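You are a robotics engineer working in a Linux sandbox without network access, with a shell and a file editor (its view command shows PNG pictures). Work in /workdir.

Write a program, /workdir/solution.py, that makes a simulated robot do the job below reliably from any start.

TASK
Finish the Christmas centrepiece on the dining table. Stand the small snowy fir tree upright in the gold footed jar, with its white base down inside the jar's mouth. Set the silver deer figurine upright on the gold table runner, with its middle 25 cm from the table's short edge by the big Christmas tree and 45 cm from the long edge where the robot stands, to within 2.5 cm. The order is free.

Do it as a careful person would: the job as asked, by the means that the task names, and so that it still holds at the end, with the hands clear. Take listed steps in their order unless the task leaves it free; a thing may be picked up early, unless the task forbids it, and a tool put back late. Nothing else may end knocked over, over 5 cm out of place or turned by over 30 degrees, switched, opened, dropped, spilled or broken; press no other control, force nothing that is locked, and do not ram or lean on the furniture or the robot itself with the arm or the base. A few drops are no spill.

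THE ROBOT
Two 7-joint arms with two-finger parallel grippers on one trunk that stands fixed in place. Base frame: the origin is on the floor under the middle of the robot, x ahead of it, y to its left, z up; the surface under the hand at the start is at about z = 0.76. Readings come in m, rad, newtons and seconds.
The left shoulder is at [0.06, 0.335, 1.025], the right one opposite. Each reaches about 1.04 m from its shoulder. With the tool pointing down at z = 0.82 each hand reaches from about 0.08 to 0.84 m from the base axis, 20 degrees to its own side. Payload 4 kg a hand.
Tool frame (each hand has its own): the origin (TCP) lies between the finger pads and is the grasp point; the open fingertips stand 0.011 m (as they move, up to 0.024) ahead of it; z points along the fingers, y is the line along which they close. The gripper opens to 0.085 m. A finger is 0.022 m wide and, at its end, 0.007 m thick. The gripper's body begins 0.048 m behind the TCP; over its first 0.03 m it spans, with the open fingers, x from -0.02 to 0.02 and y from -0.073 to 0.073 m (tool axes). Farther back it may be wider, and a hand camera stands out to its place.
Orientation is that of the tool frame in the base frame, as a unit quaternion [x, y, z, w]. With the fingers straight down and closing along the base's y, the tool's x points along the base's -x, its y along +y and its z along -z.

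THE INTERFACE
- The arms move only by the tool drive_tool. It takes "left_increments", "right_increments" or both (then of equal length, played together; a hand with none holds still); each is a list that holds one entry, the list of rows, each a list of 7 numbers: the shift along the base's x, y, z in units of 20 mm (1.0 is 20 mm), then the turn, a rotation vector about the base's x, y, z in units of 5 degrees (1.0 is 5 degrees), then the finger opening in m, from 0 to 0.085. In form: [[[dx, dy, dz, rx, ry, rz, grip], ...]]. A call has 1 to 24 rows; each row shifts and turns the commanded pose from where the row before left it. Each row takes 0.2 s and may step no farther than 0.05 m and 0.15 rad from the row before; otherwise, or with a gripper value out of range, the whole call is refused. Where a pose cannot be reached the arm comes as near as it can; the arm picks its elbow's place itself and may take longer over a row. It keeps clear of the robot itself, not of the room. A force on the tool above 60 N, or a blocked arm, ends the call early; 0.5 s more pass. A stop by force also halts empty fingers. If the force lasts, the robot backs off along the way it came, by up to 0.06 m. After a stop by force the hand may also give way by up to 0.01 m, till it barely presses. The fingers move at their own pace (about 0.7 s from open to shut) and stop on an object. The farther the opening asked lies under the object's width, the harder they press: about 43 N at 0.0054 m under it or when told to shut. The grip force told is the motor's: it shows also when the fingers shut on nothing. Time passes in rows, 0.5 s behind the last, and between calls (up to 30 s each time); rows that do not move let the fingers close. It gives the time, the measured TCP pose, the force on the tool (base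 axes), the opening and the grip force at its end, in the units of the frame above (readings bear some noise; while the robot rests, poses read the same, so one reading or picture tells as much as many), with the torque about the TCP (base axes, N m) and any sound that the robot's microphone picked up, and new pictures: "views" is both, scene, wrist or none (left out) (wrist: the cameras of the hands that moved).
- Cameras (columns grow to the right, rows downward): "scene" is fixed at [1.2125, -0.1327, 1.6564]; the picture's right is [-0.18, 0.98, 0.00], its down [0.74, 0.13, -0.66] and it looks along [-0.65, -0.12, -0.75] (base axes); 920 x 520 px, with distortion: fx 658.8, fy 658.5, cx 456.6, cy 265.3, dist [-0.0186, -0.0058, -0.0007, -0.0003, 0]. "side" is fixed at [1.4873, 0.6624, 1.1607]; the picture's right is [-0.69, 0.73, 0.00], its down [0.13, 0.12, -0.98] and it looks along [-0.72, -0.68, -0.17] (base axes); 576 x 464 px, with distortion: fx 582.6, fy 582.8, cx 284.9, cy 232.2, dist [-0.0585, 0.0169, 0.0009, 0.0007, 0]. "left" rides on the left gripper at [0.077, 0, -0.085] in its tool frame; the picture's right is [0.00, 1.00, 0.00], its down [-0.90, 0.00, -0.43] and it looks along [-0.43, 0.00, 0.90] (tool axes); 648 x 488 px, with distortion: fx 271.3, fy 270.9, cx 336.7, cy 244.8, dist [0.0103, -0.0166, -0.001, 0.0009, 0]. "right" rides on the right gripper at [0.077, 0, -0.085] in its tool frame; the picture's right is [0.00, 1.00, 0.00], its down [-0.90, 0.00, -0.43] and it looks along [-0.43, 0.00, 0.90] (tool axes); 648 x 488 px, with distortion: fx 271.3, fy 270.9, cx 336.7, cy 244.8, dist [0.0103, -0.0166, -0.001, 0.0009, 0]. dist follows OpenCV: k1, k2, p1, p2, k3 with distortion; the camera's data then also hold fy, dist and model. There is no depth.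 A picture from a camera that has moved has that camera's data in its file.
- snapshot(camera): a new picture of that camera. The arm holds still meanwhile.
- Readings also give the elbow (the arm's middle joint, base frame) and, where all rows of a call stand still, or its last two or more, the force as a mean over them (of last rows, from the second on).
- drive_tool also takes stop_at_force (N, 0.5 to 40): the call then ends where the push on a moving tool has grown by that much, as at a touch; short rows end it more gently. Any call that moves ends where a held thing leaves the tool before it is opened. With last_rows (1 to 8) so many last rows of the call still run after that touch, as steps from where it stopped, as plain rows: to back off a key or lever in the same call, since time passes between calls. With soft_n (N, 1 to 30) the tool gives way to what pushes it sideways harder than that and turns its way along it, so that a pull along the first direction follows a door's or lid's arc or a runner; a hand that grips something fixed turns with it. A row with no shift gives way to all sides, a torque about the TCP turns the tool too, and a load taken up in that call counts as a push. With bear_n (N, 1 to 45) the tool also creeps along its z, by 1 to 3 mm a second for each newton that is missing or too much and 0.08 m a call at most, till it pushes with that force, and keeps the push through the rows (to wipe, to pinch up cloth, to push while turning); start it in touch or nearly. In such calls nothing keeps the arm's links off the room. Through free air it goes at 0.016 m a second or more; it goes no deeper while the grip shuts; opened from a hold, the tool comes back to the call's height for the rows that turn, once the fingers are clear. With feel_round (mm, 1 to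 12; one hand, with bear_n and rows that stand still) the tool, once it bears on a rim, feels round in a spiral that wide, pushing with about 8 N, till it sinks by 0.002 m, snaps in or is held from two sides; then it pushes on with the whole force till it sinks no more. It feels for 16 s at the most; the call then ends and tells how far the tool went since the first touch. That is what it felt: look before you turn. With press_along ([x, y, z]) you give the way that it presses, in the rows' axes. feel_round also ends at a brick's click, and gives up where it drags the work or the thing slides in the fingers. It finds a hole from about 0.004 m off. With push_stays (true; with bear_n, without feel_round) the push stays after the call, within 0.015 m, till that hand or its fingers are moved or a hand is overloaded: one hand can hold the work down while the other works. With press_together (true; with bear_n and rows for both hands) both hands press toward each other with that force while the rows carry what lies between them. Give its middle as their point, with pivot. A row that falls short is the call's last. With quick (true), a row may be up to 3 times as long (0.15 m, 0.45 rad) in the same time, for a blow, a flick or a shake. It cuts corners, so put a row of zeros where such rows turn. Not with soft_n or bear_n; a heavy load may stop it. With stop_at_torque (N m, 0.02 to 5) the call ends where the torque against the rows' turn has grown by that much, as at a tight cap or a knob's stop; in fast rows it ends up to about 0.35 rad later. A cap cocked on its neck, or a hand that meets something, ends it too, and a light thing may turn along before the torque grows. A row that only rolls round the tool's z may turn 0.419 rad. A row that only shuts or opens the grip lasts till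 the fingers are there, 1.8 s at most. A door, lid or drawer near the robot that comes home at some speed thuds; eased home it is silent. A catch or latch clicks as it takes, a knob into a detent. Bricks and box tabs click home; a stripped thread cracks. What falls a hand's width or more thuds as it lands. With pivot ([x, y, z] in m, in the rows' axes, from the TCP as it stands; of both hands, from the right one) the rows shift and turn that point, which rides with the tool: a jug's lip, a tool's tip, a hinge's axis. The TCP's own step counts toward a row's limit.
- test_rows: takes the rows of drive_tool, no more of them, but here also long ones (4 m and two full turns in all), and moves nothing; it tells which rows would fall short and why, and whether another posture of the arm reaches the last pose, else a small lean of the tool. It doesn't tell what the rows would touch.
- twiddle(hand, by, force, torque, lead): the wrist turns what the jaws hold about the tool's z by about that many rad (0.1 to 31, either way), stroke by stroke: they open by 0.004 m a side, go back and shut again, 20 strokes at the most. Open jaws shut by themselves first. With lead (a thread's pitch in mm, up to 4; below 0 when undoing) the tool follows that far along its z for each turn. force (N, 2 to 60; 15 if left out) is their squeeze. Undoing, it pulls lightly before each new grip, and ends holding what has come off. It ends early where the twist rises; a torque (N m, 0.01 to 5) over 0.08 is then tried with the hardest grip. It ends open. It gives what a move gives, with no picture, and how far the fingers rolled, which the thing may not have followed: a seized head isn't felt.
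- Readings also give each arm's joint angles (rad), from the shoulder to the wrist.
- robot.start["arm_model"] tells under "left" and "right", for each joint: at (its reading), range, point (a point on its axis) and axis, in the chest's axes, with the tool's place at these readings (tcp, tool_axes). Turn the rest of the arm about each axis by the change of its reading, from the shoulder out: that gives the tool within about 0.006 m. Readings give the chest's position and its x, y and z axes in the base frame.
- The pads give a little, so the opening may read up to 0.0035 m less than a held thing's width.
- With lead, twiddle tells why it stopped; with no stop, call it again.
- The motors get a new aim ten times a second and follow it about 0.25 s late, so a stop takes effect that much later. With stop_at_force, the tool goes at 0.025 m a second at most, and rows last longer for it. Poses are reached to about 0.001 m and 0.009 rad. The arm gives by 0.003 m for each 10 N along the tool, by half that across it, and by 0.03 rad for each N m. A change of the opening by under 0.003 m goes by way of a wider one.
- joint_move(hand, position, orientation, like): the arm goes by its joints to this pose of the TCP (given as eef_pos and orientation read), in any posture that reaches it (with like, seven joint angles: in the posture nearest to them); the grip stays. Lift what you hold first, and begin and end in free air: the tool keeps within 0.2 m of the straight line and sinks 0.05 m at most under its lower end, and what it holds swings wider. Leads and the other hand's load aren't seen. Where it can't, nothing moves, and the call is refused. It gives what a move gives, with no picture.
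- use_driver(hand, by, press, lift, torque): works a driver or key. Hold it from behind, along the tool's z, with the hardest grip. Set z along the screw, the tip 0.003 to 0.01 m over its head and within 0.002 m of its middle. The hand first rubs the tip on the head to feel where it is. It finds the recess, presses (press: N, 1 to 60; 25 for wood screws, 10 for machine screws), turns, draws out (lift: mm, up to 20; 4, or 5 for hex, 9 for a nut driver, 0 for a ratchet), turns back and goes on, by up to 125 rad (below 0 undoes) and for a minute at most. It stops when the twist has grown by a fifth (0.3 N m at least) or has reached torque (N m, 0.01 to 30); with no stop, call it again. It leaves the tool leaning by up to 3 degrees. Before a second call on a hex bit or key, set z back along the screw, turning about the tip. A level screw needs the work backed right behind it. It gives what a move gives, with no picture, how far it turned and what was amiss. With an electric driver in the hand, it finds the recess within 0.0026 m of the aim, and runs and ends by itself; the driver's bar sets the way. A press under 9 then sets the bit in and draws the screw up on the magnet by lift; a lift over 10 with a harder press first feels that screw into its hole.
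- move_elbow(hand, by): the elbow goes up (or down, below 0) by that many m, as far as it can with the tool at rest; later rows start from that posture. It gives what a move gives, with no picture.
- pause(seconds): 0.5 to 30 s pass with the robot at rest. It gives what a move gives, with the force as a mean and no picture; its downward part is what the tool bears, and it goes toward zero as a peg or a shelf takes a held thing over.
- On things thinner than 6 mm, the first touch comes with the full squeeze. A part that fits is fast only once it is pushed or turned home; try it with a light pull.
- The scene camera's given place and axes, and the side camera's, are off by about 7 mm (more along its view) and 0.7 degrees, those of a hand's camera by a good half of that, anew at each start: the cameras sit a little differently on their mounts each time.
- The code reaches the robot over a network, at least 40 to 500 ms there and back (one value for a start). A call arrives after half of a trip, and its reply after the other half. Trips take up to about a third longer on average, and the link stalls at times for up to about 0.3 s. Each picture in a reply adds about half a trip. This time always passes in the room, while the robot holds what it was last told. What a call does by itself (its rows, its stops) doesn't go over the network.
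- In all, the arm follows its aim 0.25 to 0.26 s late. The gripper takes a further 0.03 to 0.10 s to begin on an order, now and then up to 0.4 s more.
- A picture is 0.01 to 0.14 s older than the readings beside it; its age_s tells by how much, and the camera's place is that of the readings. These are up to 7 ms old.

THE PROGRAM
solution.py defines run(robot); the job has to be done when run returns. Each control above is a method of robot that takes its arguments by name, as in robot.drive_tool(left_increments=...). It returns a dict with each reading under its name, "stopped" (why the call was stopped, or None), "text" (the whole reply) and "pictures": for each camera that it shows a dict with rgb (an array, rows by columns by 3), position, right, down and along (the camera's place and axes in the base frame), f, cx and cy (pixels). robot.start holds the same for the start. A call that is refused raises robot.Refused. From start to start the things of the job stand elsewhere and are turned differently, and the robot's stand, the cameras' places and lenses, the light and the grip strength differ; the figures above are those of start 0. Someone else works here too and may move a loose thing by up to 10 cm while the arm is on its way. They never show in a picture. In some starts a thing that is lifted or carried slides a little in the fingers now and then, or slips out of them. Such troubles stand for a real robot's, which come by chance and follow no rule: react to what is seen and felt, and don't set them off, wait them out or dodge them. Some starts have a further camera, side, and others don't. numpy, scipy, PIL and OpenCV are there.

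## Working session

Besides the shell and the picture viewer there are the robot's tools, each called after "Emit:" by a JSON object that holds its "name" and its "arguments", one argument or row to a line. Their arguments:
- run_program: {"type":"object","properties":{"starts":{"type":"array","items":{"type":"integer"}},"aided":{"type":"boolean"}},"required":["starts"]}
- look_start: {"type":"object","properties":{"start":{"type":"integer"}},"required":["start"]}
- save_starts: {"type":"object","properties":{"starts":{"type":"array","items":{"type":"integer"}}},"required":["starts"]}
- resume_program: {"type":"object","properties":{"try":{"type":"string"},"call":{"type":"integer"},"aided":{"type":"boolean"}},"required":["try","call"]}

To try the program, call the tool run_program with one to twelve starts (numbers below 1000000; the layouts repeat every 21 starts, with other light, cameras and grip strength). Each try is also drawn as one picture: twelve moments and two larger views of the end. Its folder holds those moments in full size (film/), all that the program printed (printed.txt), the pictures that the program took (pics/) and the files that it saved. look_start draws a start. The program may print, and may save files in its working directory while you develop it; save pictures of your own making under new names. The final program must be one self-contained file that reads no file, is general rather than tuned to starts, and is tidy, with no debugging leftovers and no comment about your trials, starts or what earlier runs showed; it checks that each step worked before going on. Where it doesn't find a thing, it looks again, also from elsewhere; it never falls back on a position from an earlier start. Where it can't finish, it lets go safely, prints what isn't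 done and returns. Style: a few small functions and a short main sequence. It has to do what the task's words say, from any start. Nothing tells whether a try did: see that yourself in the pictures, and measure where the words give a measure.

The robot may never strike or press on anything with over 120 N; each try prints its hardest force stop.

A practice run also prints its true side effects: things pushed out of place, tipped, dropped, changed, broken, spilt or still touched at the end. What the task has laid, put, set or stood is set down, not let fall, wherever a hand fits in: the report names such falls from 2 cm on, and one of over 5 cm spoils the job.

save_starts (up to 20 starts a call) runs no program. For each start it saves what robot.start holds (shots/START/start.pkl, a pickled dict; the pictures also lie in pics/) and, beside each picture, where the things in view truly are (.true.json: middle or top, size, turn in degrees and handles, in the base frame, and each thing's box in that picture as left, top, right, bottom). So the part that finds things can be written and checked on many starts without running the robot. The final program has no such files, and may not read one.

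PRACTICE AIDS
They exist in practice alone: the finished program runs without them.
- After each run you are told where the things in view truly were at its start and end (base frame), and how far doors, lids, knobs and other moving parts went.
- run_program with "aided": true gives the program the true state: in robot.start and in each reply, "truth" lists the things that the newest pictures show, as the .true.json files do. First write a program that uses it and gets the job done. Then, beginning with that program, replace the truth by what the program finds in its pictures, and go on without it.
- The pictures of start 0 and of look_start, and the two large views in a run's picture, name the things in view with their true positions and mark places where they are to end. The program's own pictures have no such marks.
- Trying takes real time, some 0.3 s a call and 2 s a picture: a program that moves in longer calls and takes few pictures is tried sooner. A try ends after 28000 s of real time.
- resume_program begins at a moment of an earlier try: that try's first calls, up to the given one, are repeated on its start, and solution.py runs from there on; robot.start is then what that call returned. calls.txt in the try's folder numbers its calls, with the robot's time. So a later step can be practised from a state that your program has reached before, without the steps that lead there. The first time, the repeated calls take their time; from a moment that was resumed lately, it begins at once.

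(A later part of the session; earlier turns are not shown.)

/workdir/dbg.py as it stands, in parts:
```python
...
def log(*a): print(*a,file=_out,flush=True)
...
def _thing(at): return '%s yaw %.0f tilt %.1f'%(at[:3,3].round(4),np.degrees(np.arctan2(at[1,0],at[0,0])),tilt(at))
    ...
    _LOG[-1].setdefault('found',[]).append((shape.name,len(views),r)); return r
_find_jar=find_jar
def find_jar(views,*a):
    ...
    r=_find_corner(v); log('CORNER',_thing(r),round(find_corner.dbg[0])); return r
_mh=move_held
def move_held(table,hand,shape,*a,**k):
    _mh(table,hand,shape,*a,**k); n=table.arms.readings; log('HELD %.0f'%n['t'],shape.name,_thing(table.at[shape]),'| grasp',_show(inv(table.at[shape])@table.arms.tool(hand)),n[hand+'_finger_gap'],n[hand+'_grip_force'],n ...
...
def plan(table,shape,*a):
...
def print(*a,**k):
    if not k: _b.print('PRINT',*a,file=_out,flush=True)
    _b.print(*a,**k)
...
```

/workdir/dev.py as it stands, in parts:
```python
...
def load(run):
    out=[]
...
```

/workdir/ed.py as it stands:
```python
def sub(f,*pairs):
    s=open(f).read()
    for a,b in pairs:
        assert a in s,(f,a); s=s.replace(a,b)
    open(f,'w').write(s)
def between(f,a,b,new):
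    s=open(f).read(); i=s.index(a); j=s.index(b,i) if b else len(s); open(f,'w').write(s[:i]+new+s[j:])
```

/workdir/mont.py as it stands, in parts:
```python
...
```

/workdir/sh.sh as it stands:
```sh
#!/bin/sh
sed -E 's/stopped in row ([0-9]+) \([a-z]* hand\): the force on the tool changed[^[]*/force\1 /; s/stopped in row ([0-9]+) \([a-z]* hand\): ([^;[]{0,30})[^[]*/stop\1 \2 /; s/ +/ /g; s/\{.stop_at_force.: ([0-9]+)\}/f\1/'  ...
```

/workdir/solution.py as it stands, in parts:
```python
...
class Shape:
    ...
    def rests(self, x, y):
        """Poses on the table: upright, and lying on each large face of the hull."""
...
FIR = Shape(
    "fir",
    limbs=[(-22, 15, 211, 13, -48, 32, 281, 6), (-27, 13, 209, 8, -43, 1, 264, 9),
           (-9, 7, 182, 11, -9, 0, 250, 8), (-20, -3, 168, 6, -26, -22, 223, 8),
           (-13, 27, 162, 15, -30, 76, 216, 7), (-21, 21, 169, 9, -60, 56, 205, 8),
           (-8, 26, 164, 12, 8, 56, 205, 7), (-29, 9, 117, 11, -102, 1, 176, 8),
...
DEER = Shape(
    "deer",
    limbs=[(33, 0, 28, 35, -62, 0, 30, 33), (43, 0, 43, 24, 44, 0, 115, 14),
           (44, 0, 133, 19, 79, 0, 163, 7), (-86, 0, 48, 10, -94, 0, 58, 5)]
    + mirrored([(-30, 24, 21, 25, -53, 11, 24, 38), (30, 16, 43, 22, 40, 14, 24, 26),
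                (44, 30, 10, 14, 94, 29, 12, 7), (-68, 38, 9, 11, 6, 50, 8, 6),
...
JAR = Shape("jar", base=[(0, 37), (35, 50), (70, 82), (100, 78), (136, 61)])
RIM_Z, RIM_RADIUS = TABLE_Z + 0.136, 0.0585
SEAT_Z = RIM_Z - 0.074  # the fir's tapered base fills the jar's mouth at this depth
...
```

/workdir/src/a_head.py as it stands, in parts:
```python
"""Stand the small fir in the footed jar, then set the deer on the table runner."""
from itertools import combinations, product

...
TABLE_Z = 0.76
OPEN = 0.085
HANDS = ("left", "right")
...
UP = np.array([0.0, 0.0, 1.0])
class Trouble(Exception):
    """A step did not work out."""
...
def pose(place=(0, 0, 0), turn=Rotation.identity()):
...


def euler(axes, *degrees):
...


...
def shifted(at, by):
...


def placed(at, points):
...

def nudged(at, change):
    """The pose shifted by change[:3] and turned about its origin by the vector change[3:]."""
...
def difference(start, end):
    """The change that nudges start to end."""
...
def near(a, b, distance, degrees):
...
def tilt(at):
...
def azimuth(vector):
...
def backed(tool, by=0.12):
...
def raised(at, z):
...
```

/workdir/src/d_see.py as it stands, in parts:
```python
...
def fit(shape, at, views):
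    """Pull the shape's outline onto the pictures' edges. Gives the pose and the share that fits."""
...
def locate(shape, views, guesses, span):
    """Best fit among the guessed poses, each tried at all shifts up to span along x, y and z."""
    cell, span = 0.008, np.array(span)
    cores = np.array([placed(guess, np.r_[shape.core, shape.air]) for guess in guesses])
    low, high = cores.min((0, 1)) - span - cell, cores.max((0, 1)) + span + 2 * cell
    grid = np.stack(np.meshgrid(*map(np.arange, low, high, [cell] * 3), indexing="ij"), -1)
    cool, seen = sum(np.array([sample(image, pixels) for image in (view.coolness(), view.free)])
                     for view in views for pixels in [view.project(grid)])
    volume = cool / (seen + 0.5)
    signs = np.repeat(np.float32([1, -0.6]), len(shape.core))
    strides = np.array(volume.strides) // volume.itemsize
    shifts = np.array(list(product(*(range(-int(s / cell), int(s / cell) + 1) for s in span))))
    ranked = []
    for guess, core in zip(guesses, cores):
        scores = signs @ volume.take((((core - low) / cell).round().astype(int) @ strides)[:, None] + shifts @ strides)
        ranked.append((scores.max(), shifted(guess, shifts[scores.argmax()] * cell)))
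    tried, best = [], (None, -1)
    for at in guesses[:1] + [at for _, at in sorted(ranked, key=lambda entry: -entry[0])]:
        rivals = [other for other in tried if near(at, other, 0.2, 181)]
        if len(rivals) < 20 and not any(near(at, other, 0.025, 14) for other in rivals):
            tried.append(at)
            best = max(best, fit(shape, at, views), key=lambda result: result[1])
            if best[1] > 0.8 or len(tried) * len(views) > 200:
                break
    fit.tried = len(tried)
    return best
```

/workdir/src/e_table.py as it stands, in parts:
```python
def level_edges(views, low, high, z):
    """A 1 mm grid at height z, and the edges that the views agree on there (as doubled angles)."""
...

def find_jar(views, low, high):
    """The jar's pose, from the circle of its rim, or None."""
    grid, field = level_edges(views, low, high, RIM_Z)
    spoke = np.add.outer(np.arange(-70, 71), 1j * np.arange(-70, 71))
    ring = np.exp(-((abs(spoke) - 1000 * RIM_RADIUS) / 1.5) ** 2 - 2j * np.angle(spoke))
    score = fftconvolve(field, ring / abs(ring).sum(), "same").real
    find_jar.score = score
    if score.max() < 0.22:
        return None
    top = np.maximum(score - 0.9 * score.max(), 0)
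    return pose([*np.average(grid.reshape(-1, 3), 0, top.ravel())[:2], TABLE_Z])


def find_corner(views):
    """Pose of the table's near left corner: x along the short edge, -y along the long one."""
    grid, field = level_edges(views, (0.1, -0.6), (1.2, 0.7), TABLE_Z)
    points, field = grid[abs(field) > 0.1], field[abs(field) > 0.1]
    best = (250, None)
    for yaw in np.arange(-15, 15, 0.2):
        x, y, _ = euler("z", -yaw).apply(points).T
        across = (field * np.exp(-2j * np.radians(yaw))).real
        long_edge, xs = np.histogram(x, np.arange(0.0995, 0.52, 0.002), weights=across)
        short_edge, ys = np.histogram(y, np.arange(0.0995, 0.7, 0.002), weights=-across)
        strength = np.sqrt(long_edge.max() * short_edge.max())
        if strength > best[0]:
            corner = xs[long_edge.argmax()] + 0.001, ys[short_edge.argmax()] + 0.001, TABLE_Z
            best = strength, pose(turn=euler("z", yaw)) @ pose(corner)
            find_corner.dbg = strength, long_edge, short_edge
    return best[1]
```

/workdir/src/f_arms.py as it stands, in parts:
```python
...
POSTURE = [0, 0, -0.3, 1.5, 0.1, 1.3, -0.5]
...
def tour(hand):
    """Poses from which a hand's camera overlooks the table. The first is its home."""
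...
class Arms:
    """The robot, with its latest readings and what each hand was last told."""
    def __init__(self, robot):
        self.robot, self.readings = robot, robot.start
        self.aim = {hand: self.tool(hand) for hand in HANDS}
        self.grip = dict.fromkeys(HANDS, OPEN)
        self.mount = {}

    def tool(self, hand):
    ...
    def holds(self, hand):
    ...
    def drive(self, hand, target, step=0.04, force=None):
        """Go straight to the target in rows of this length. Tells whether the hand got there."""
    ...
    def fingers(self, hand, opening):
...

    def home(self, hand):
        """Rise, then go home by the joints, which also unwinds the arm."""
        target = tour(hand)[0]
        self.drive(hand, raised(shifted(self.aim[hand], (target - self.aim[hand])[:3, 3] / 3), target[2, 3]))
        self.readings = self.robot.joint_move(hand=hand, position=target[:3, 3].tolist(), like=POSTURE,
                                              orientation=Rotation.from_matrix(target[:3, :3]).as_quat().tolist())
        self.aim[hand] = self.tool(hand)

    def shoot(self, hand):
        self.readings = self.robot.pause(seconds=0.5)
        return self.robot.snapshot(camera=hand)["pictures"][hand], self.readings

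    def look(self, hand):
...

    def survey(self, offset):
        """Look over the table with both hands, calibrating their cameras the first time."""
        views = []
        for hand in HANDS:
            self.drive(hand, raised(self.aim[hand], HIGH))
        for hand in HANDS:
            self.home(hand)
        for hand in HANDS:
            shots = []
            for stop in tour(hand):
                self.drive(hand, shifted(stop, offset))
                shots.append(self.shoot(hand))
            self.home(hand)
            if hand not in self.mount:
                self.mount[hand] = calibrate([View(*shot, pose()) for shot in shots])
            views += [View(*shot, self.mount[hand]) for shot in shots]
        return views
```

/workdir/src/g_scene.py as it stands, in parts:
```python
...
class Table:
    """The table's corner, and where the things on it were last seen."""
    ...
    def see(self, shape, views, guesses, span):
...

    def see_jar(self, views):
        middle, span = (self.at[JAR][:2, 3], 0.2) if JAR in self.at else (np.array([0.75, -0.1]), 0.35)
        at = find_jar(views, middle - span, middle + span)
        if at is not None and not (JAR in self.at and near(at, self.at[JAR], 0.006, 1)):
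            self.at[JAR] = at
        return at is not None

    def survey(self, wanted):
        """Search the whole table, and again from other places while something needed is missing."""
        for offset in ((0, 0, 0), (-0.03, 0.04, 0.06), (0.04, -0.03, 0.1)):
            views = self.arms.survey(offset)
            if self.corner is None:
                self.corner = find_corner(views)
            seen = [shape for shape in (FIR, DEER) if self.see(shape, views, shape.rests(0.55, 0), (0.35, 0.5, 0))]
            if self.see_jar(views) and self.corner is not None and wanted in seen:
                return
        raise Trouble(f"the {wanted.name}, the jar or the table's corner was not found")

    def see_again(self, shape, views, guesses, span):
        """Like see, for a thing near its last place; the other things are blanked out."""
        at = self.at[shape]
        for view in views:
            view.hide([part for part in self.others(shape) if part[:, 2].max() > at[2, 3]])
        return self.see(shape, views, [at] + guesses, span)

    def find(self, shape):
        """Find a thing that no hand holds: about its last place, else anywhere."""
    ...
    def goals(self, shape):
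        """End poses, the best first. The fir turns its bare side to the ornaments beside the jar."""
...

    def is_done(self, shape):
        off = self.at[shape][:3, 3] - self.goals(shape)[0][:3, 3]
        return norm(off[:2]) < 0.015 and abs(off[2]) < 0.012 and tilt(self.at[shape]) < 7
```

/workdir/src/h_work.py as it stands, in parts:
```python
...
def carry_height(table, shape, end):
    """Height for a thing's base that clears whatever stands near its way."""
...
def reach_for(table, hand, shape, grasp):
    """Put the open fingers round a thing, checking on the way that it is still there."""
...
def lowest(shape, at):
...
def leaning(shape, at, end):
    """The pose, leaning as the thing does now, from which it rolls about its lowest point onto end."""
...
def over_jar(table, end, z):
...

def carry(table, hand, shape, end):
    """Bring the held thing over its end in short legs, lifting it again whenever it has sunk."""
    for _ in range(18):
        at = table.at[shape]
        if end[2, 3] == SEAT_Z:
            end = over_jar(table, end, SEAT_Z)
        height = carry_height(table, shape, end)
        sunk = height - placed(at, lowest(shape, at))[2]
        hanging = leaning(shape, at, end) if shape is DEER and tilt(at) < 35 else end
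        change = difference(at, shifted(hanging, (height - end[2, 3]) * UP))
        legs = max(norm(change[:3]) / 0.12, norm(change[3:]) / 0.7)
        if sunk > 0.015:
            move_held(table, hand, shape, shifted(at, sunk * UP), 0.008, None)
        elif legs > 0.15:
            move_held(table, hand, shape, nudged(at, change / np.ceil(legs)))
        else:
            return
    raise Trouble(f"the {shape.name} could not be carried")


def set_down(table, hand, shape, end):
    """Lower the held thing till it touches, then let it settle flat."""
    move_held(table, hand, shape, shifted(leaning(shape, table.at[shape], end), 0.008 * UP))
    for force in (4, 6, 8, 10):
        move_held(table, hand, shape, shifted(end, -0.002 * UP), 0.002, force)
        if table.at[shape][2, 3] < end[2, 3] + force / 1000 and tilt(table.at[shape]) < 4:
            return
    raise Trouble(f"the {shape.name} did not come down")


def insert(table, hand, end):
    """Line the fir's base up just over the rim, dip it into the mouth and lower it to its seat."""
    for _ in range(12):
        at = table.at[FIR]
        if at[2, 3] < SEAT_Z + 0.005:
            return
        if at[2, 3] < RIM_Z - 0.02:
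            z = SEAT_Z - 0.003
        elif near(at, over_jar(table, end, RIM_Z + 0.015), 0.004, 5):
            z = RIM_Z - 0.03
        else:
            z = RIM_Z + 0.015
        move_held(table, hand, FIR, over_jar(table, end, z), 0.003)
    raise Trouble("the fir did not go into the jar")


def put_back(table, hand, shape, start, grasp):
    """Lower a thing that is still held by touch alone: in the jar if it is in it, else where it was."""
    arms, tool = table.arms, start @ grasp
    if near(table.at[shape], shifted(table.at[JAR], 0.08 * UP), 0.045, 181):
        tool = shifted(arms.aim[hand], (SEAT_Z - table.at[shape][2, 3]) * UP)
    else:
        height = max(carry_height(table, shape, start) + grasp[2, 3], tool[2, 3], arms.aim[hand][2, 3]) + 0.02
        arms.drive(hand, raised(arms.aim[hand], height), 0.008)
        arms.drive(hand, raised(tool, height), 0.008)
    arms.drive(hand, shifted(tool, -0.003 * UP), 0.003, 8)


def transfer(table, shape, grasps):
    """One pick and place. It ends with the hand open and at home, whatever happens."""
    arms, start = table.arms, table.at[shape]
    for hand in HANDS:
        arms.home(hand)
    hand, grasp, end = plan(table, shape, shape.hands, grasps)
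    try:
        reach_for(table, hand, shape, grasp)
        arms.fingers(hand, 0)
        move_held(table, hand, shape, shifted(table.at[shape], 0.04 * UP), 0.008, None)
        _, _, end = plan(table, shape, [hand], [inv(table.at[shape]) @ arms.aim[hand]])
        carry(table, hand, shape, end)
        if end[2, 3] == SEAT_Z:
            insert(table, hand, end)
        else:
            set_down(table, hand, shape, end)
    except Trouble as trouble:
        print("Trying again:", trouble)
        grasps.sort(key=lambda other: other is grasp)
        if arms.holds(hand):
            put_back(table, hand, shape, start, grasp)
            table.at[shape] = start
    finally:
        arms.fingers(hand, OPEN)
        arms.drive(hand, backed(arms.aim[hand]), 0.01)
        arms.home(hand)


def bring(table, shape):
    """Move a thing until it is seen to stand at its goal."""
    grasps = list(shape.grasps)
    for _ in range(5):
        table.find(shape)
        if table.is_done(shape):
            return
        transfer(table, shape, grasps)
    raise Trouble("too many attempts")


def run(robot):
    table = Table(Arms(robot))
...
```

```bash
cd /workdir; for s in 6 8; do echo == $s; grep -E "LOCATE|PRINT|PLAN" runs/014_start$s/out.txt | grep -A3 -B2 PRINT | ./sh.sh 150; done; for s in 0 6 8 15; do echo == $s; grep -E "HELD|PLAN" runs/014_start$s/out.txt | ./sh.sh 130; done | awk 'NR<75'
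```

```text
== 6
LOCATE fir 2 [ 0.312 -0.18 0.757] yaw 178 tilt 1.8 q 0.21 0.3s
LOCATE fir 3 [ 0.318 -0.179 0.758] yaw 180 tilt 1.4 q 0.18 0.4s
PRINT Trying again: the fir is not where it was expected
LOCATE fir 4 [ 0.317 -0.223 0.759] yaw 174 tilt 0.5 q 0.84 1.7s
PLAN fir left grasp [-0.027 0.01 0.232] hd 70 p 45 end [ 0.74 -0.148 0.822] yaw -85 tilt 0.0
LOCATE fir 2 [ 0.319 -0.223 0.758] yaw 174 tilt 0.6 q 0.87 0.3s
== 8
LOCATE fir 2 [ 0.402 -0.168 0.772] yaw 103 tilt 3.8 q 0.17 0.3s
LOCATE fir 3 [ 0.405 -0.169 0.764] yaw 101 tilt 3.9 q 0.18 0.5s
PRINT Trying again: the fir is not where it was expected
LOCATE fir 4 [ 0.395 -0.183 0.802] yaw 59 tilt 72.4 q 0.80 2.2s
PLAN fir right grasp [-0.027 0.01 0.228] hd -145 p 45 end [ 0.461 -0.172 0.76 ] yaw -90 tilt 0.0
LOCATE fir 2 [ 0.394 -0.181 0.805] yaw 58 tilt 73.0 q 0.90 0.3s
== 0
PLAN fir right grasp [-0.027 0.01 0.232] hd 70 p 45 end [ 0.84 -0.198 0.822] yaw -70 tilt 0.0
HELD 152 fir [ 0.552 -0.18 0.801] yaw -96 tilt 4.0 | grasp [-0.023 0.004 0.228] hd 72 p 44 0.0439 42.2 -0.73 q 0.85
PLAN fir right grasp [-0.024 0.005 0.229] hd 73 p 44 end [ 0.84 -0.198 0.822] yaw -70 tilt 0.0
HELD 162 fir [ 0.554 -0.18 0.938] yaw -96 tilt 3.6 | grasp [-0.022 0.003 0.229] hd 73 p 44 0.0439 41.9 -0.96 q 0.83
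HELD 176 fir [ 0.65 -0.185 0.938] yaw -87 tilt 2.9 | grasp [-0.023 0.003 0.229] hd 73 p 44 0.0439 41.4 -0.93 q 0.72
HELD 206 fir [ 0.746 -0.191 0.937] yaw -78 tilt 1.7 | grasp [-0.024 0.004 0.229] hd 71 p 44 0.0439 41.9 -0.71 q 0.83
HELD 223 fir [ 0.837 -0.197 0.936] yaw -71 tilt 0.4 | grasp [-0.024 0.005 0.228] hd 71 p 44 0.0439 41.2 -1.18 q 0.82
HELD 237 fir [ 0.84 -0.196 0.912] yaw -70 tilt 0.2 | grasp [-0.023 0.004 0.228] hd 72 p 44 0.0439 41.9 -0.49 q 0.81
HELD 253 fir [ 0.843 -0.203 0.866] yaw -70 tilt 1.2 | grasp [-0.023 0.004 0.228] hd 73 p 45 0.0439 41.5 -0.93 q 0.86
HELD 269 fir [ 0.838 -0.197 0.824] yaw -70 tilt 0.3 | grasp [-0.023 0.004 0.228] hd 72 p 45 0.0439 41.4 -1.47 q 0.88
PLAN deer left grasp [0.047 0. 0.118] hd 180 p 80 end [0.8 0.099 0.762] yaw 170 tilt 0.0
HELD 388 deer [0.42 0.04 0.798] yaw -91 tilt 1.8 | grasp [ 0.048 -0.001 0.119] hd 179 p 81 0.0354 39.8 -3.23 q 0.84
PLAN deer left grasp [ 0.048 -0.002 0.119] hd 178 p 81 end [0.8 0.099 0.762] yaw 170 tilt 0.0
HELD 400 deer [0.513 0.055 0.797] yaw -115 tilt 1.3 | grasp [ 0.049 -0.001 0.119] hd 178 p 81 0.0354 39.5 -3.42 q 0.83
HELD 412 deer [0.599 0.062 0.797] yaw -140 tilt 2.2 | grasp [ 0.044 -0.002 0.119] hd 177 p 78 0.0356 40.3 -3.31 q 0.79
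HELD 427 deer [0.7 0.079 0.8 ] yaw -165 tilt 1.8 | grasp [ 0.044 -0.002 0.119] hd 177 p 78 0.0356 39.9 -3.59 q 0.70
HELD 441 deer [0.8 0.1 0.803] yaw 171 tilt 3.4 | grasp [ 0.046 -0.002 0.117] hd 177 p 76 0.0356 39.7 -3.32 q 0.78
HELD 451 deer [0.8 0.098 0.776] yaw 170 tilt 3.6 | grasp [ 0.046 -0.003 0.115] hd 177 p 76 0.0356 39.7 -3.68 q 0.78
HELD 463 deer [0.802 0.099 0.764] yaw 170 tilt 0.6 | grasp [ 0.047 -0.002 0.116] hd 178 p 76 0.0356 40.0 -0.68 q 0.80
== 6
PLAN fir left grasp [-0.027 0.01 0.232] hd 55 p 45 end [ 0.74 -0.148 0.822] yaw -70 tilt 0.0
PLAN fir left grasp [-0.027 0.01 0.232] hd 70 p 45 end [ 0.74 -0.148 0.822] yaw -85 tilt 0.0
HELD 253 fir [ 0.329 -0.228 0.799] yaw 170 tilt 1.8 | grasp [-0.024 0.004 0.231] hd 71 p 44 0.0435 31.9 -0.93 q 0.86
PLAN fir left grasp [-0.024 0.005 0.231] hd 72 p 44 end [ 0.74 -0.148 0.822] yaw -85 tilt 0.0
HELD 264 fir [ 0.33 -0.227 0.938] yaw 170 tilt 1.8 | grasp [-0.023 0.004 0.231] hd 72 p 44 0.0435 31.7 -0.89 q 0.83
HELD 277 fir [ 0.443 -0.216 0.942] yaw -165 tilt 3.9 | grasp [-0.023 0. 0.227] hd 71 p 46 0.0428 29.5 -0.95 q 0.84
HELD 290 fir [ 0.54 -0.193 0.939] yaw -138 tilt 2.4 | grasp [-0.023 0. 0.227] hd 71 p 46 0.0428 29.2 -0.93 q 0.84
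HELD 308 fir [ 0.641 -0.17 0.938] yaw -110 tilt 1.2 | grasp [-0.025 -0.001 0.225] hd 69 p 45 0.0422 27.3 -1.17 q 0.88
HELD 326 fir [ 0.74 -0.147 0.936] yaw -85 tilt 0.2 | grasp [-0.025 0. 0.225] hd 70 p 44 0.0422 27.0 -0.6 q 0.85
HELD 338 fir [ 0.739 -0.148 0.911] yaw -85 tilt 0.3 | grasp [-0.025 -0. 0.225] hd 69 p 44 0.0422 27.8 -0.95 q 0.87
HELD 354 fir [ 0.742 -0.146 0.866] yaw -85 tilt 0.9 | grasp [-0.026 0.001 0.225] hd 68 p 45 0.0422 27.6 -0.56 q 0.88
HELD 370 fir [ 0.738 -0.148 0.825] yaw -85 tilt 0.7 | grasp [-0.025 -0. 0.225] hd 69 p 44 0.0422 27.1 -0.92 q 0.90
PLAN deer left grasp [0.047 0. 0.118] hd 180 p 80 end [0.701 0.148 0.762] yaw 170 tilt 0.0
HELD 490 deer [0.309 0.135 0.8 ] yaw -90 tilt 0.2 | grasp [ 0.046 -0.001 0.116] hd 179 p 79 0.0353 29.1 -3.1 q 0.88
PLAN deer left grasp [ 0.047 -0. 0.116] hd 180 p 79 end [0.701 0.148 0.762] yaw 170 tilt 0.0
HELD 502 deer [0.406 0.138 0.8 ] yaw -115 tilt 0.1 | grasp [ 0.046 -0.001 0.116] hd -180 p 79 0.0353 28.7 -3.33 q 0.87
HELD 515 deer [0.504 0.141 0.8 ] yaw -141 tilt 0.2 | grasp [ 0.045 -0.001 0.116] hd -180 p 79 0.0353 28.9 -3.15 q 0.81
HELD 527 deer [0.602 0.144 0.798] yaw -164 tilt 2.5 | grasp [0.05 0.002 0.117] hd -174 p 77 0.0353 28.7 -3.37 q 0.77
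HELD 542 deer [0.702 0.147 0.805] yaw 170 tilt 0.5 | grasp [ 0.046 -0.001 0.116] hd 179 p 79 0.0353 28.7 -3.12 q 0.81
HELD 550 deer [0.699 0.149 0.772] yaw 170 tilt 1.0 | grasp [ 0.047 -0.002 0.115] hd 177 p 78 0.0353 29.0 -3.34 q 0.84
HELD 559 deer [0.702 0.148 0.763] yaw 170 tilt 0.2 | grasp [ 0.047 -0. 0.115] hd 179 p 78 0.0353 29.1 -1.81 q 0.84
== 8
PLAN fir right grasp [-0.027 0.01 0.231] hd 75 p 72 end [ 0.461 -0.172 0.76 ] yaw -30 tilt 0.0
PLAN fir right grasp [-0.027 0.01 0.228] hd -145 p 45 end [ 0.461 -0.172 0.76 ] yaw -90 tilt 0.0
HELD 290 fir [ 0.339 -0.226 0.816] yaw 77 tilt 65.4 | grasp [-0.022 0.002 0.224] hd -128 p 46 0.0497 21.6 -0.74 q 0.79
PLAN fir right grasp [-0.022 0.002 0.224] hd -128 p 47 end [ 0.461 -0.232 0.76 ] yaw 30 tilt 0.0
HELD 310 fir [ 0.339 -0.228 0.834] yaw 78 tilt 64.7 | grasp [-0.022 0.002 0.224] hd -127 p 47 0.0497 21.4 -0.75 q 0.90
HELD 326 fir [ 0.375 -0.233 0.818] yaw 63 tilt 43.4 | grasp [-0.024 0.002 0.224] hd -121 p 48 0.0481 19.5 -0.78 q 0.80
HELD 350 fir [ 0.422 -0.232 0.808] yaw 47 tilt 21.4 | grasp [-0.024 0.002 0.225] hd -120 p 49 0.0481 19.0 -0.82 q 0.86
HELD 365 fir [ 0.461 -0.232 0.801] yaw 30 tilt 0.3 | grasp [-0.024 0.003 0.225] hd -121 p 48 0.0481 18.9 -0.77 q 0.87
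HELD 375 fir [ 0.459 -0.231 0.768] yaw 30 tilt 0.3 | grasp [-0.024 0.003 0.225] hd -120 p 48 0.0481 19.0 -0.97 q 0.88
HELD 384 fir [ 0.459 -0.23 0.761] yaw 30 tilt 0.3 | grasp [-0.024 0.003 0.225] hd -121 p 48 0.0481 18.6 0.08 q 0.88
PLAN fir right grasp [-0.027 0.01 0.232] hd 70 p 45 end [ 0.739 -0.147 0.822] yaw -70 tilt 0.0
HELD 499 fir [ 0.448 -0.232 0.799] yaw 30 tilt 1.8 | grasp [-0.024 0.007 0.231] hd 68 p 45 0.0482 19.4 -0.87 q 0.85
PLAN fir right grasp [-0.023 0.008 0.231] hd 68 p 46 end [ 0.739 -0.147 0.822] yaw -70 tilt 0.0
HELD 512 fir [ 0.448 -0.232 0.938] yaw 31 tilt 2.0 | grasp [-0.024 0.007 0.231] hd 67 p 45 0.0482 19.7 -1.08 q 0.76
HELD 537 fir [ 0.542 -0.204 0.938] yaw -3 tilt 2.3 | grasp [-0.024 0.007 0.23 ] hd 67 p 45 0.048 18.8 -0.76 q 0.75
HELD 569 fir [ 0.637 -0.176 0.937] yaw -37 tilt 1.8 | grasp [-0.025 0.007 0.231] hd 67 p 45 0.0476 17.7 -0.81 q 0.72
HELD 602 fir [ 0.736 -0.148 0.935] yaw -70 tilt 1.0 | grasp [-0.024 0.007 0.23 ] hd 66 p 43 0.0476 17.0 -0.78 q 0.84
HELD 618 fir [ 0.738 -0.145 0.911] yaw -70 tilt 0.8 | grasp [-0.025 0.007 0.231] hd 66 p 43 0.0473 17.7 -0.68 q 0.85
HELD 635 fir [ 0.736 -0.15 0.868] yaw -70 tilt 1.0 | grasp [-0.024 0.007 0.23 ] hd 67 p 43 0.0469 16.7 -0.58 q 0.84
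HELD 652 fir [ 0.737 -0.145 0.823] yaw -70 tilt 0.8 | grasp [-0.024 0.007 0.23 ] hd 67 p 42 0.0462 19.6 -0.46 q 0.87
PLAN deer left grasp [0.047 0. 0.118] hd 180 p 80 end [0.701 0.148 0.762] yaw 170 tilt 0.0
HELD 792 deer [0.323 0.109 0.8 ] yaw -90 tilt 0.5 | grasp [ 0.048 -0. 0.119] hd 180 p 80 0.0347 19.9 -3.14 q 0.90
PLAN deer left grasp [ 0.049 -0. 0.118] hd 179 p 80 end [0.701 0.148 0.762] yaw 170 tilt 0.0
HELD 806 deer [0.416 0.117 0.76 ] yaw -116 tilt 0.4 | grasp [ 0.045 -0.001 0.158] hd 180 p 80 0.0326 21.7 -2.4 q 0.91
HELD 816 deer [0.395 0.069 0.796] yaw -115 tilt 20.1 | grasp [ 0.05 -0.001 0.155] hd -179 p 59 0.0326 22.2 -3.5 q 0.92
HELD 825 deer [0.396 0.068 0.828] yaw -115 tilt 20.7 | grasp [ 0.051 -0.001 0.155] hd -179 p 58 0.0326 21.6 -3.24 q 0.89
HELD 834 deer [0.403 0.067 0.822] yaw -116 tilt 22.8 | grasp [ 0.055 -0.001 0.16 ] hd -180 p 57 0.0299 20.9 -3.54 q 0.91
HELD 848 deer [0.503 0.094 0.826] yaw -140 tilt 23.7 | grasp [ 0.056 -0.002 0.159] hd 179 p 56 0.0299 21.5 -3.3 q 0.83
HELD 858 deer [0.515 0.095 0.822] yaw -141 tilt 24.2 | grasp [ 0.058 -0.002 0.162] hd 179 p 55 0.028 22.0 -3.18 q 0.81
HELD 872 deer [0.609 0.12 0.824] yaw -164 tilt 25.6 | grasp [ 0.062 -0.002 0.164] hd 178 p 54 0.0265 22.1 -3.6 q 0.79
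HELD 889 deer [0.655 0.132 0.824] yaw -176 tilt 27.1 | grasp [ 0.065 -0.002 0.17 ] hd 178 p 52 0.0236 21.7 -3.24 q 0.82
```

View /workdir/runs/014_start6/film.png

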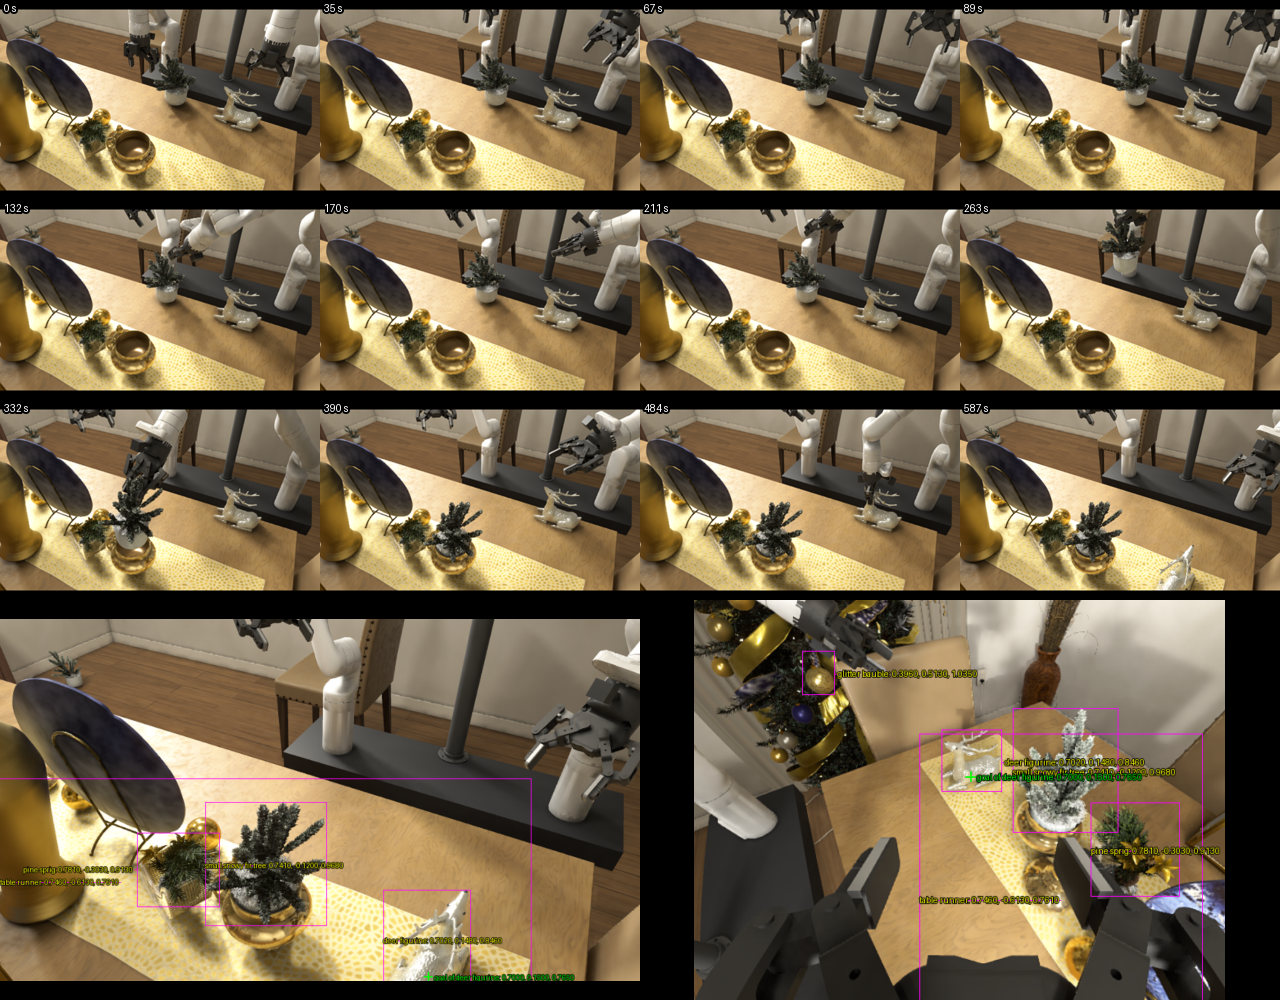

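```bash
cd /workdir; grep -v LOCATE runs/014_start8/out.txt | grep -A12 -m1 PLAN | ./sh.sh 170; grep -E "HELD|PLAN" runs/014_start8/out.txt | tail -8 | ./sh.sh 130; cat > t1.py <<'E'
from dev import *
V=load('runs/014_start8')
ims=[]
for i in range(10,17):
    v=V[i]; print(i,v.hand,v.now['t'],[(t['name'][:12],np.round(t['centre'],3).tolist(),t.get('yaw')) for t in v.truth if 'fir' in t['name']])
    ims.append(cv2.resize(v.rgb[...,::-1],None,fx=.6,fy=.6))
cv2.imwrite('v/a.png',np.vstack([np.hstack(ims[:3]),np.hstack(ims[3:6])]))
E
python t1.py
```

```text
PLAN fir right grasp [-0.027 0.01 0.231] hd 75 p 72 end [ 0.461 -0.172 0.76 ] yaw -30 tilt 0.0
 126 left [0.377 0.075 1.126] hd -84 p 34 OK [-1. -0.2 1.2 -0.4 0.3 -0. ] F [1.5, -0.4, 0.0] gap 0.0854 q [ 0.3 0. 0.3 2. -1.1 1.2 1.9] () 
 shot 10 left
 137 right [ 0.439 -0.199 1.17 ] hd 177 p 72 OK [-1.4 0.5 -1.6 0.3 -0.2 -0.1] F [0.7, 0.1, -0.4] gap 0.0854 q [ 3.1 -0.5 2.6 1. 0.1 2. 2.7] () {'force': None} 
 138 left [0.377 0.075 1.126] hd -84 p 34 OK [-1. -0.2 1.1 -0.4 0.3 -0. ] F [0.3, 0.5, -0.3] gap 0.0854 q [ 0.3 0. 0.3 2. -1.1 1.2 1.9] () 
 shot 11 left
 shot 12 right
 148 right [ 0.438 -0.199 1.103] hd 177 p 72 OK [-0.3 0.1 0.2 0. 0.1 -0. ] F [0.1, -0.2, -0.4] gap 0.0854 q [ 2.9 -0.5 2.3 1.2 0.2 1.8 2.6] () {'force': 5} 
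 149 left [0.378 0.076 1.125] hd -84 p 34 OK [-0.5 -0.9 0.2 -0.5 0.3 -0.3] F [-0.3, 0.4, 0.1] gap 0.0854 q [ 0.3 0. 0.3 2. -1.1 1.2 1.9] () 
 shot 13 left
 shot 14 right
 157 left [0.515 0.09 1.135] hd -114 p 32 OK [-1.1 -0.6 1.5 -0. 0.2 -0.1] F [-0.4, -1.1, -0.2] gap 0.0854 q [ 0.2 0.6 0.3 1.1 -1.1 1.9 2. ] () 
 shot 15 left
HELD 848 deer [0.503 0.094 0.826] yaw -140 tilt 23.7 | grasp [ 0.056 -0.002 0.159] hd 179 p 56 0.0299 21.5 -3.3 q 0.83
HELD 858 deer [0.515 0.095 0.822] yaw -141 tilt 24.2 | grasp [ 0.058 -0.002 0.162] hd 179 p 55 0.028 22.0 -3.18 q 0.81
HELD 872 deer [0.609 0.12 0.824] yaw -164 tilt 25.6 | grasp [ 0.062 -0.002 0.164] hd 178 p 54 0.0265 22.1 -3.6 q 0.79
HELD 889 deer [0.655 0.132 0.824] yaw -176 tilt 27.1 | grasp [ 0.065 -0.002 0.17 ] hd 178 p 52 0.0236 21.7 -3.24 q 0.82
HELD 900 deer [0.711 0.15 0.836] yaw 169 tilt 26.9 | grasp [ 0.065 -0.002 0.171] hd 178 p 52 0.0236 21.1 -3.31 q 0.82
HELD 909 deer [0.708 0.147 0.809] yaw 170 tilt 27.7 | grasp [ 0.065 -0.002 0.169] hd 178 p 52 0.0236 22.3 -3.29 q 0.83
HELD 922 deer [0.697 0.149 0.792] yaw 171 tilt 24.0 | grasp [ 0.068 -0.002 0.169] hd 177 p 48 0.0236 22.0 -1.77 q 0.83
HELD 943 deer [0.707 0.145 0.761] yaw 166 tilt 1.0 | grasp [ 0.069 -0. 0.17 ] hd 179 p 49 0.0228 21.4 2.99 q 0.88
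10 left 126.8 [('small snowy ', [0.407, -0.196, 0.905], 103.0)]
11 left 139.3 [('small snowy ', [0.407, -0.196, 0.905], 103.0)]
12 right 142.4 [('small snowy ', [0.407, -0.196, 0.905], 103.0)]
13 left 150.2 [('small snowy ', [0.442, -0.321, 0.824], 60.0)]
14 right 153.3 [('small snowy ', [0.442, -0.321, 0.824], 60.0)]
15 left 158.5 [('small snowy ', [0.442, -0.321, 0.824], 60.0)]
16 left 163.3 [('small snowy ', [0.442, -0.321, 0.824], 60.0)]
```

View /workdir/v/a.png

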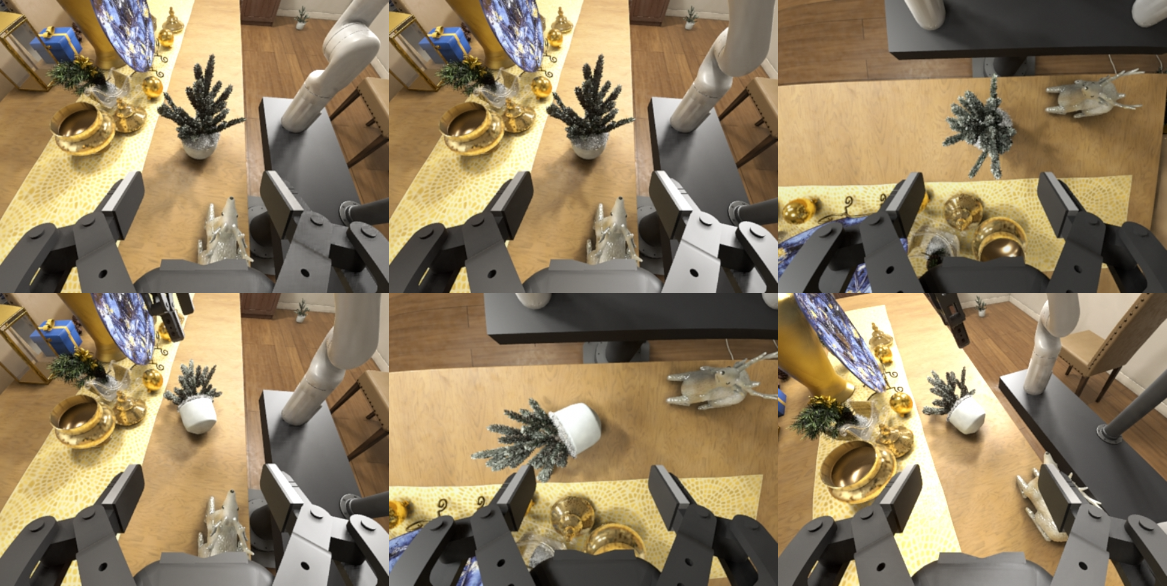

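```bash
cd /workdir; cat > t1.py <<'E'
from ed import *
sub('src/d_see.py',("    fit.tried = len(tried)\n",""))
sub('src/a_head.py',("from itertools import combinations, product","from itertools import combinations, cycle, product"))
between('src/e_table.py','def find_jar','def find_corner','''def rim_scores(views, middle, span):
    """Places around middle, and how well the views show the jar's rim about each."""
    grid, field = level_edges(views, np.subtract(middle, span), np.add(middle, span), RIM_Z)
    spoke = np.add.outer(np.arange(-70, 71), 1j * np.arange(-70, 71))
    ring = np.exp(-((abs(spoke) - 1000 * RIM_RADIUS) / 1.5) ** 2 - 2j * np.angle(spoke))
    return grid.reshape(-1, 3)[:, :2], fftconvolve(field, ring / abs(ring).sum(), "same").real.ravel()


def find_jar(views, last):
    """The jar's pose; None if its rim is not seen, or not clearly away from its last pose."""
    places, scores = rim_scores(views, (0.75, -0.1), 0.35) if last is None else rim_scores(views, last[:2, 3], 0.2)
    to_beat = 0 if last is None else 1.5 * scores[norm(places - last[:2, 3], axis=1) < 0.006].max()
    if scores.max() < max(0.25, to_beat):
        return None
    return pose([*np.average(places, 0, np.maximum(scores - 0.9 * scores.max(), 0)), TABLE_Z])


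''')
sub('src/e_table.py',("            find_corner.dbg = strength, long_edge, short_edge\n",""))
between('src/f_arms.py','    def home','    def shoot','''    def home(self, hand):
        """Rise, then go home, if possible by the joints, which also unwinds the arm."""
        target = tour(hand)[0]
        self.drive(hand, raised(shifted(self.aim[hand], (target - self.aim[hand])[:3, 3] / 3), target[2, 3]))
        try:
            self.readings = self.robot.joint_move(hand=hand, position=target[:3, 3].tolist(), like=POSTURE,
                                                  orientation=Rotation.from_matrix(target[:3, :3]).as_quat().tolist())
            self.aim[hand] = self.tool(hand)
        except self.robot.Refused:
            self.drive(hand, target)

''')
sub('src/f_arms.py',("        self.mount = {}\n","        self.mount, self.offsets = {}, cycle([(0, 0, 0), (-0.03, 0.04, 0.06), (0.04, -0.03, 0.1)])\n"),
('''    def survey(self, offset):
        """Look over the table with both hands, calibrating their cameras the first time."""
        views = []
''','''    def survey(self):
        """Look over the table with both hands, each time from other places. This calibrates their cameras."""
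        views, offset = [], next(self.offsets)
'''))
between('src/g_scene.py','    def see_jar','    def see_again','''    def see_jar(self, views):
        at = find_jar(views, self.at.get(JAR))
        if at is not None:
            self.at[JAR] = at

    def survey(self, wanted):
        """Search the whole table, and again from other places while something needed is missing."""
        for _ in range(3):
            views = self.arms.survey()
            if self.corner is None:
                self.corner = find_corner(views)
            self.see_jar(views)
            seen = [shape for shape in (FIR, DEER) if self.see(shape, views, shape.rests(0.55, 0), (0.35, 0.5, 0))]
            if wanted in seen and JAR in self.at and self.corner is not None:
                return
        raise Trouble(f"the {wanted.name}, the jar or the table's corner was not found")

''')
between('src/g_scene.py','    def is_done',None,'''    def in_jar(self, shape):
        return shape is FIR and near(self.at[FIR], shifted(self.at[JAR], 0.08 * UP), 0.045, 181)

    def is_done(self, shape):
        """Whether a thing stands upright at its goal. Only the jar can hold the fir at its seat's height."""
        off = self.at[shape][:3, 3] - self.goals(shape)[0][:3, 3]
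        return (shape is FIR or norm(off[:2]) < 0.015) and abs(off[2]) < 0.012 and tilt(self.at[shape]) < 7


''')
between('src/h_work.py','def carry(','def set_down','''def carry(table, hand, shape, grasp):
    """Lift a thing and bring it over its end in short legs. Gives that end."""
    arms = table.arms
    move_held(table, hand, shape, shifted(table.at[shape], 0.04 * UP), 0.008, None)
    _, _, end = plan(table, shape, [hand], [inv(table.at[shape]) @ arms.aim[hand]])
    for _ in range(18):
        at = table.at[shape]
        if end[2, 3] == SEAT_Z:
            end = over_jar(table, end, SEAT_Z)
        height = carry_height(table, shape, end)
        hangs = shape is DEER and tilt(at) < 35
        if hangs and height < TABLE_Z + 0.05 and not near(at @ grasp, arms.aim[hand], 0.025, 181):
            print("The deer has slid in the fingers; setting it down for a new grip.")
            return pose([*at[:2, 3], TABLE_Z], euler("z", azimuth(at[:, 0])))
        sunk = height - placed(at, lowest(shape, at))[2]
        change = difference(at, shifted(leaning(shape, at, end) if hangs else end, (height - end[2, 3]) * UP))
        legs = max(norm(change[:3]) / 0.12, norm(change[3:]) / 0.7)
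        if sunk > 0.015:
            move_held(table, hand, shape, shifted(at, sunk * UP), 0.008, None)
        elif legs > 0.15:
            move_held(table, hand, shape, nudged(at, change / np.ceil(legs)))
        else:
            return end
    raise Trouble(f"the {shape.name} could not be carried")


''')
sub('src/h_work.py',("        if at[2, 3] < SEAT_Z + 0.005:\n","        if at[2, 3] < SEAT_Z + 0.005 and tilt(at) < 5:\n"),
("    if near(table.at[shape], shifted(table.at[JAR], 0.08 * UP), 0.045, 181):\n","    if table.in_jar(shape):\n"),
("""        arms.drive(hand, raised(tool, height), 0.008)
""","""        arms.drive(hand, raised(tool, height), 0.008)
        table.at[shape] = start
"""))
between('src/h_work.py','def transfer',None,'''def transfer(table, shape, grasps):
    """One pick and place. It ends with the hand open and at home; a grasp that failed is ranked last."""
    arms, start = table.arms, table.at[shape]
    arms.park()
    hand, grasp, end = plan(table, shape, shape.hands, grasps)
    try:
        reach_for(table, hand, shape, grasp)
        arms.fingers(hand, 0)
        if not table.in_jar(shape):
            end = carry(table, hand, shape, grasp)
        if end[2, 3] == SEAT_Z:
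            insert(table, hand, end)
        else:
            set_down(table, hand, shape, end)
    except (Trouble, arms.robot.Refused) as trouble:
        print("Trying again:", trouble)
        grasps.sort(key=lambda other: other is grasp)
        if arms.holds(hand):
            put_back(table, hand, shape, start, grasp)
    finally:
        arms.fingers(hand, OPEN)
        arms.drive(hand, backed(arms.aim[hand]), 0.01)
        arms.home(hand)


def bring(table, shape):
    """Move a thing until it is seen to stand at its goal. Gives the reason if that fails."""
    grasps = list(shape.grasps)
    try:
        for attempt in range(9):
            if attempt:
                transfer(table, shape, grasps)
            table.find(shape)
            if table.is_done(shape):
                return None
        return "too many attempts"
    except (Trouble, table.arms.robot.Refused) as trouble:
        return str(trouble)


def run(robot):
    table = Table(Arms(robot))
    for _ in ("do the job", "check that it holds, and mend it if not"):
        failures = {shape: bring(table, shape) for shape in (FIR, DEER)}
    table.arms.park()
    for shape, failure in failures.items():
        if failure:
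            print(f"Not done: the {shape.name} is not in its place ({failure}).")
''')
sub('src/f_arms.py',('''    def shoot''','''    def park(self):
        for hand in HANDS:
            self.home(hand)

    def shoot'''),('''        for hand in HANDS:
            self.home(hand)
        for hand in HANDS:
            shots''','''        self.park()
        for hand in HANDS:
            shots'''))
between('dbg.py','_find_jar=find_jar','_mh=move_held','''_find_jar,_rim=find_jar,rim_scores
def rim_scores(*a):
    r=_rim(*a); _rim.r=r; return r
def find_jar(views,last):
    r=_find_jar(views,last); pl,sc=_rim.r; b=pl[sc.argmax()]
    log('JAR',len(views),None if r is None else r[:2,3].round(4).tolist(),b.round(3),'%.2f %.2f'%(sc.max(),sc[norm(pl-b,axis=1)>.012].max())); return r
_find_corner=find_corner
def find_corner(v):
    r=_find_corner(v); log('CORNER',None if r is None else _thing(r)); return r
''')
E
python t1.py && ./mk.sh && python -c "
import os; os.chdir('/tmp'); exec(open('/workdir/solution.py').read())"
```

```text
(no output)
```

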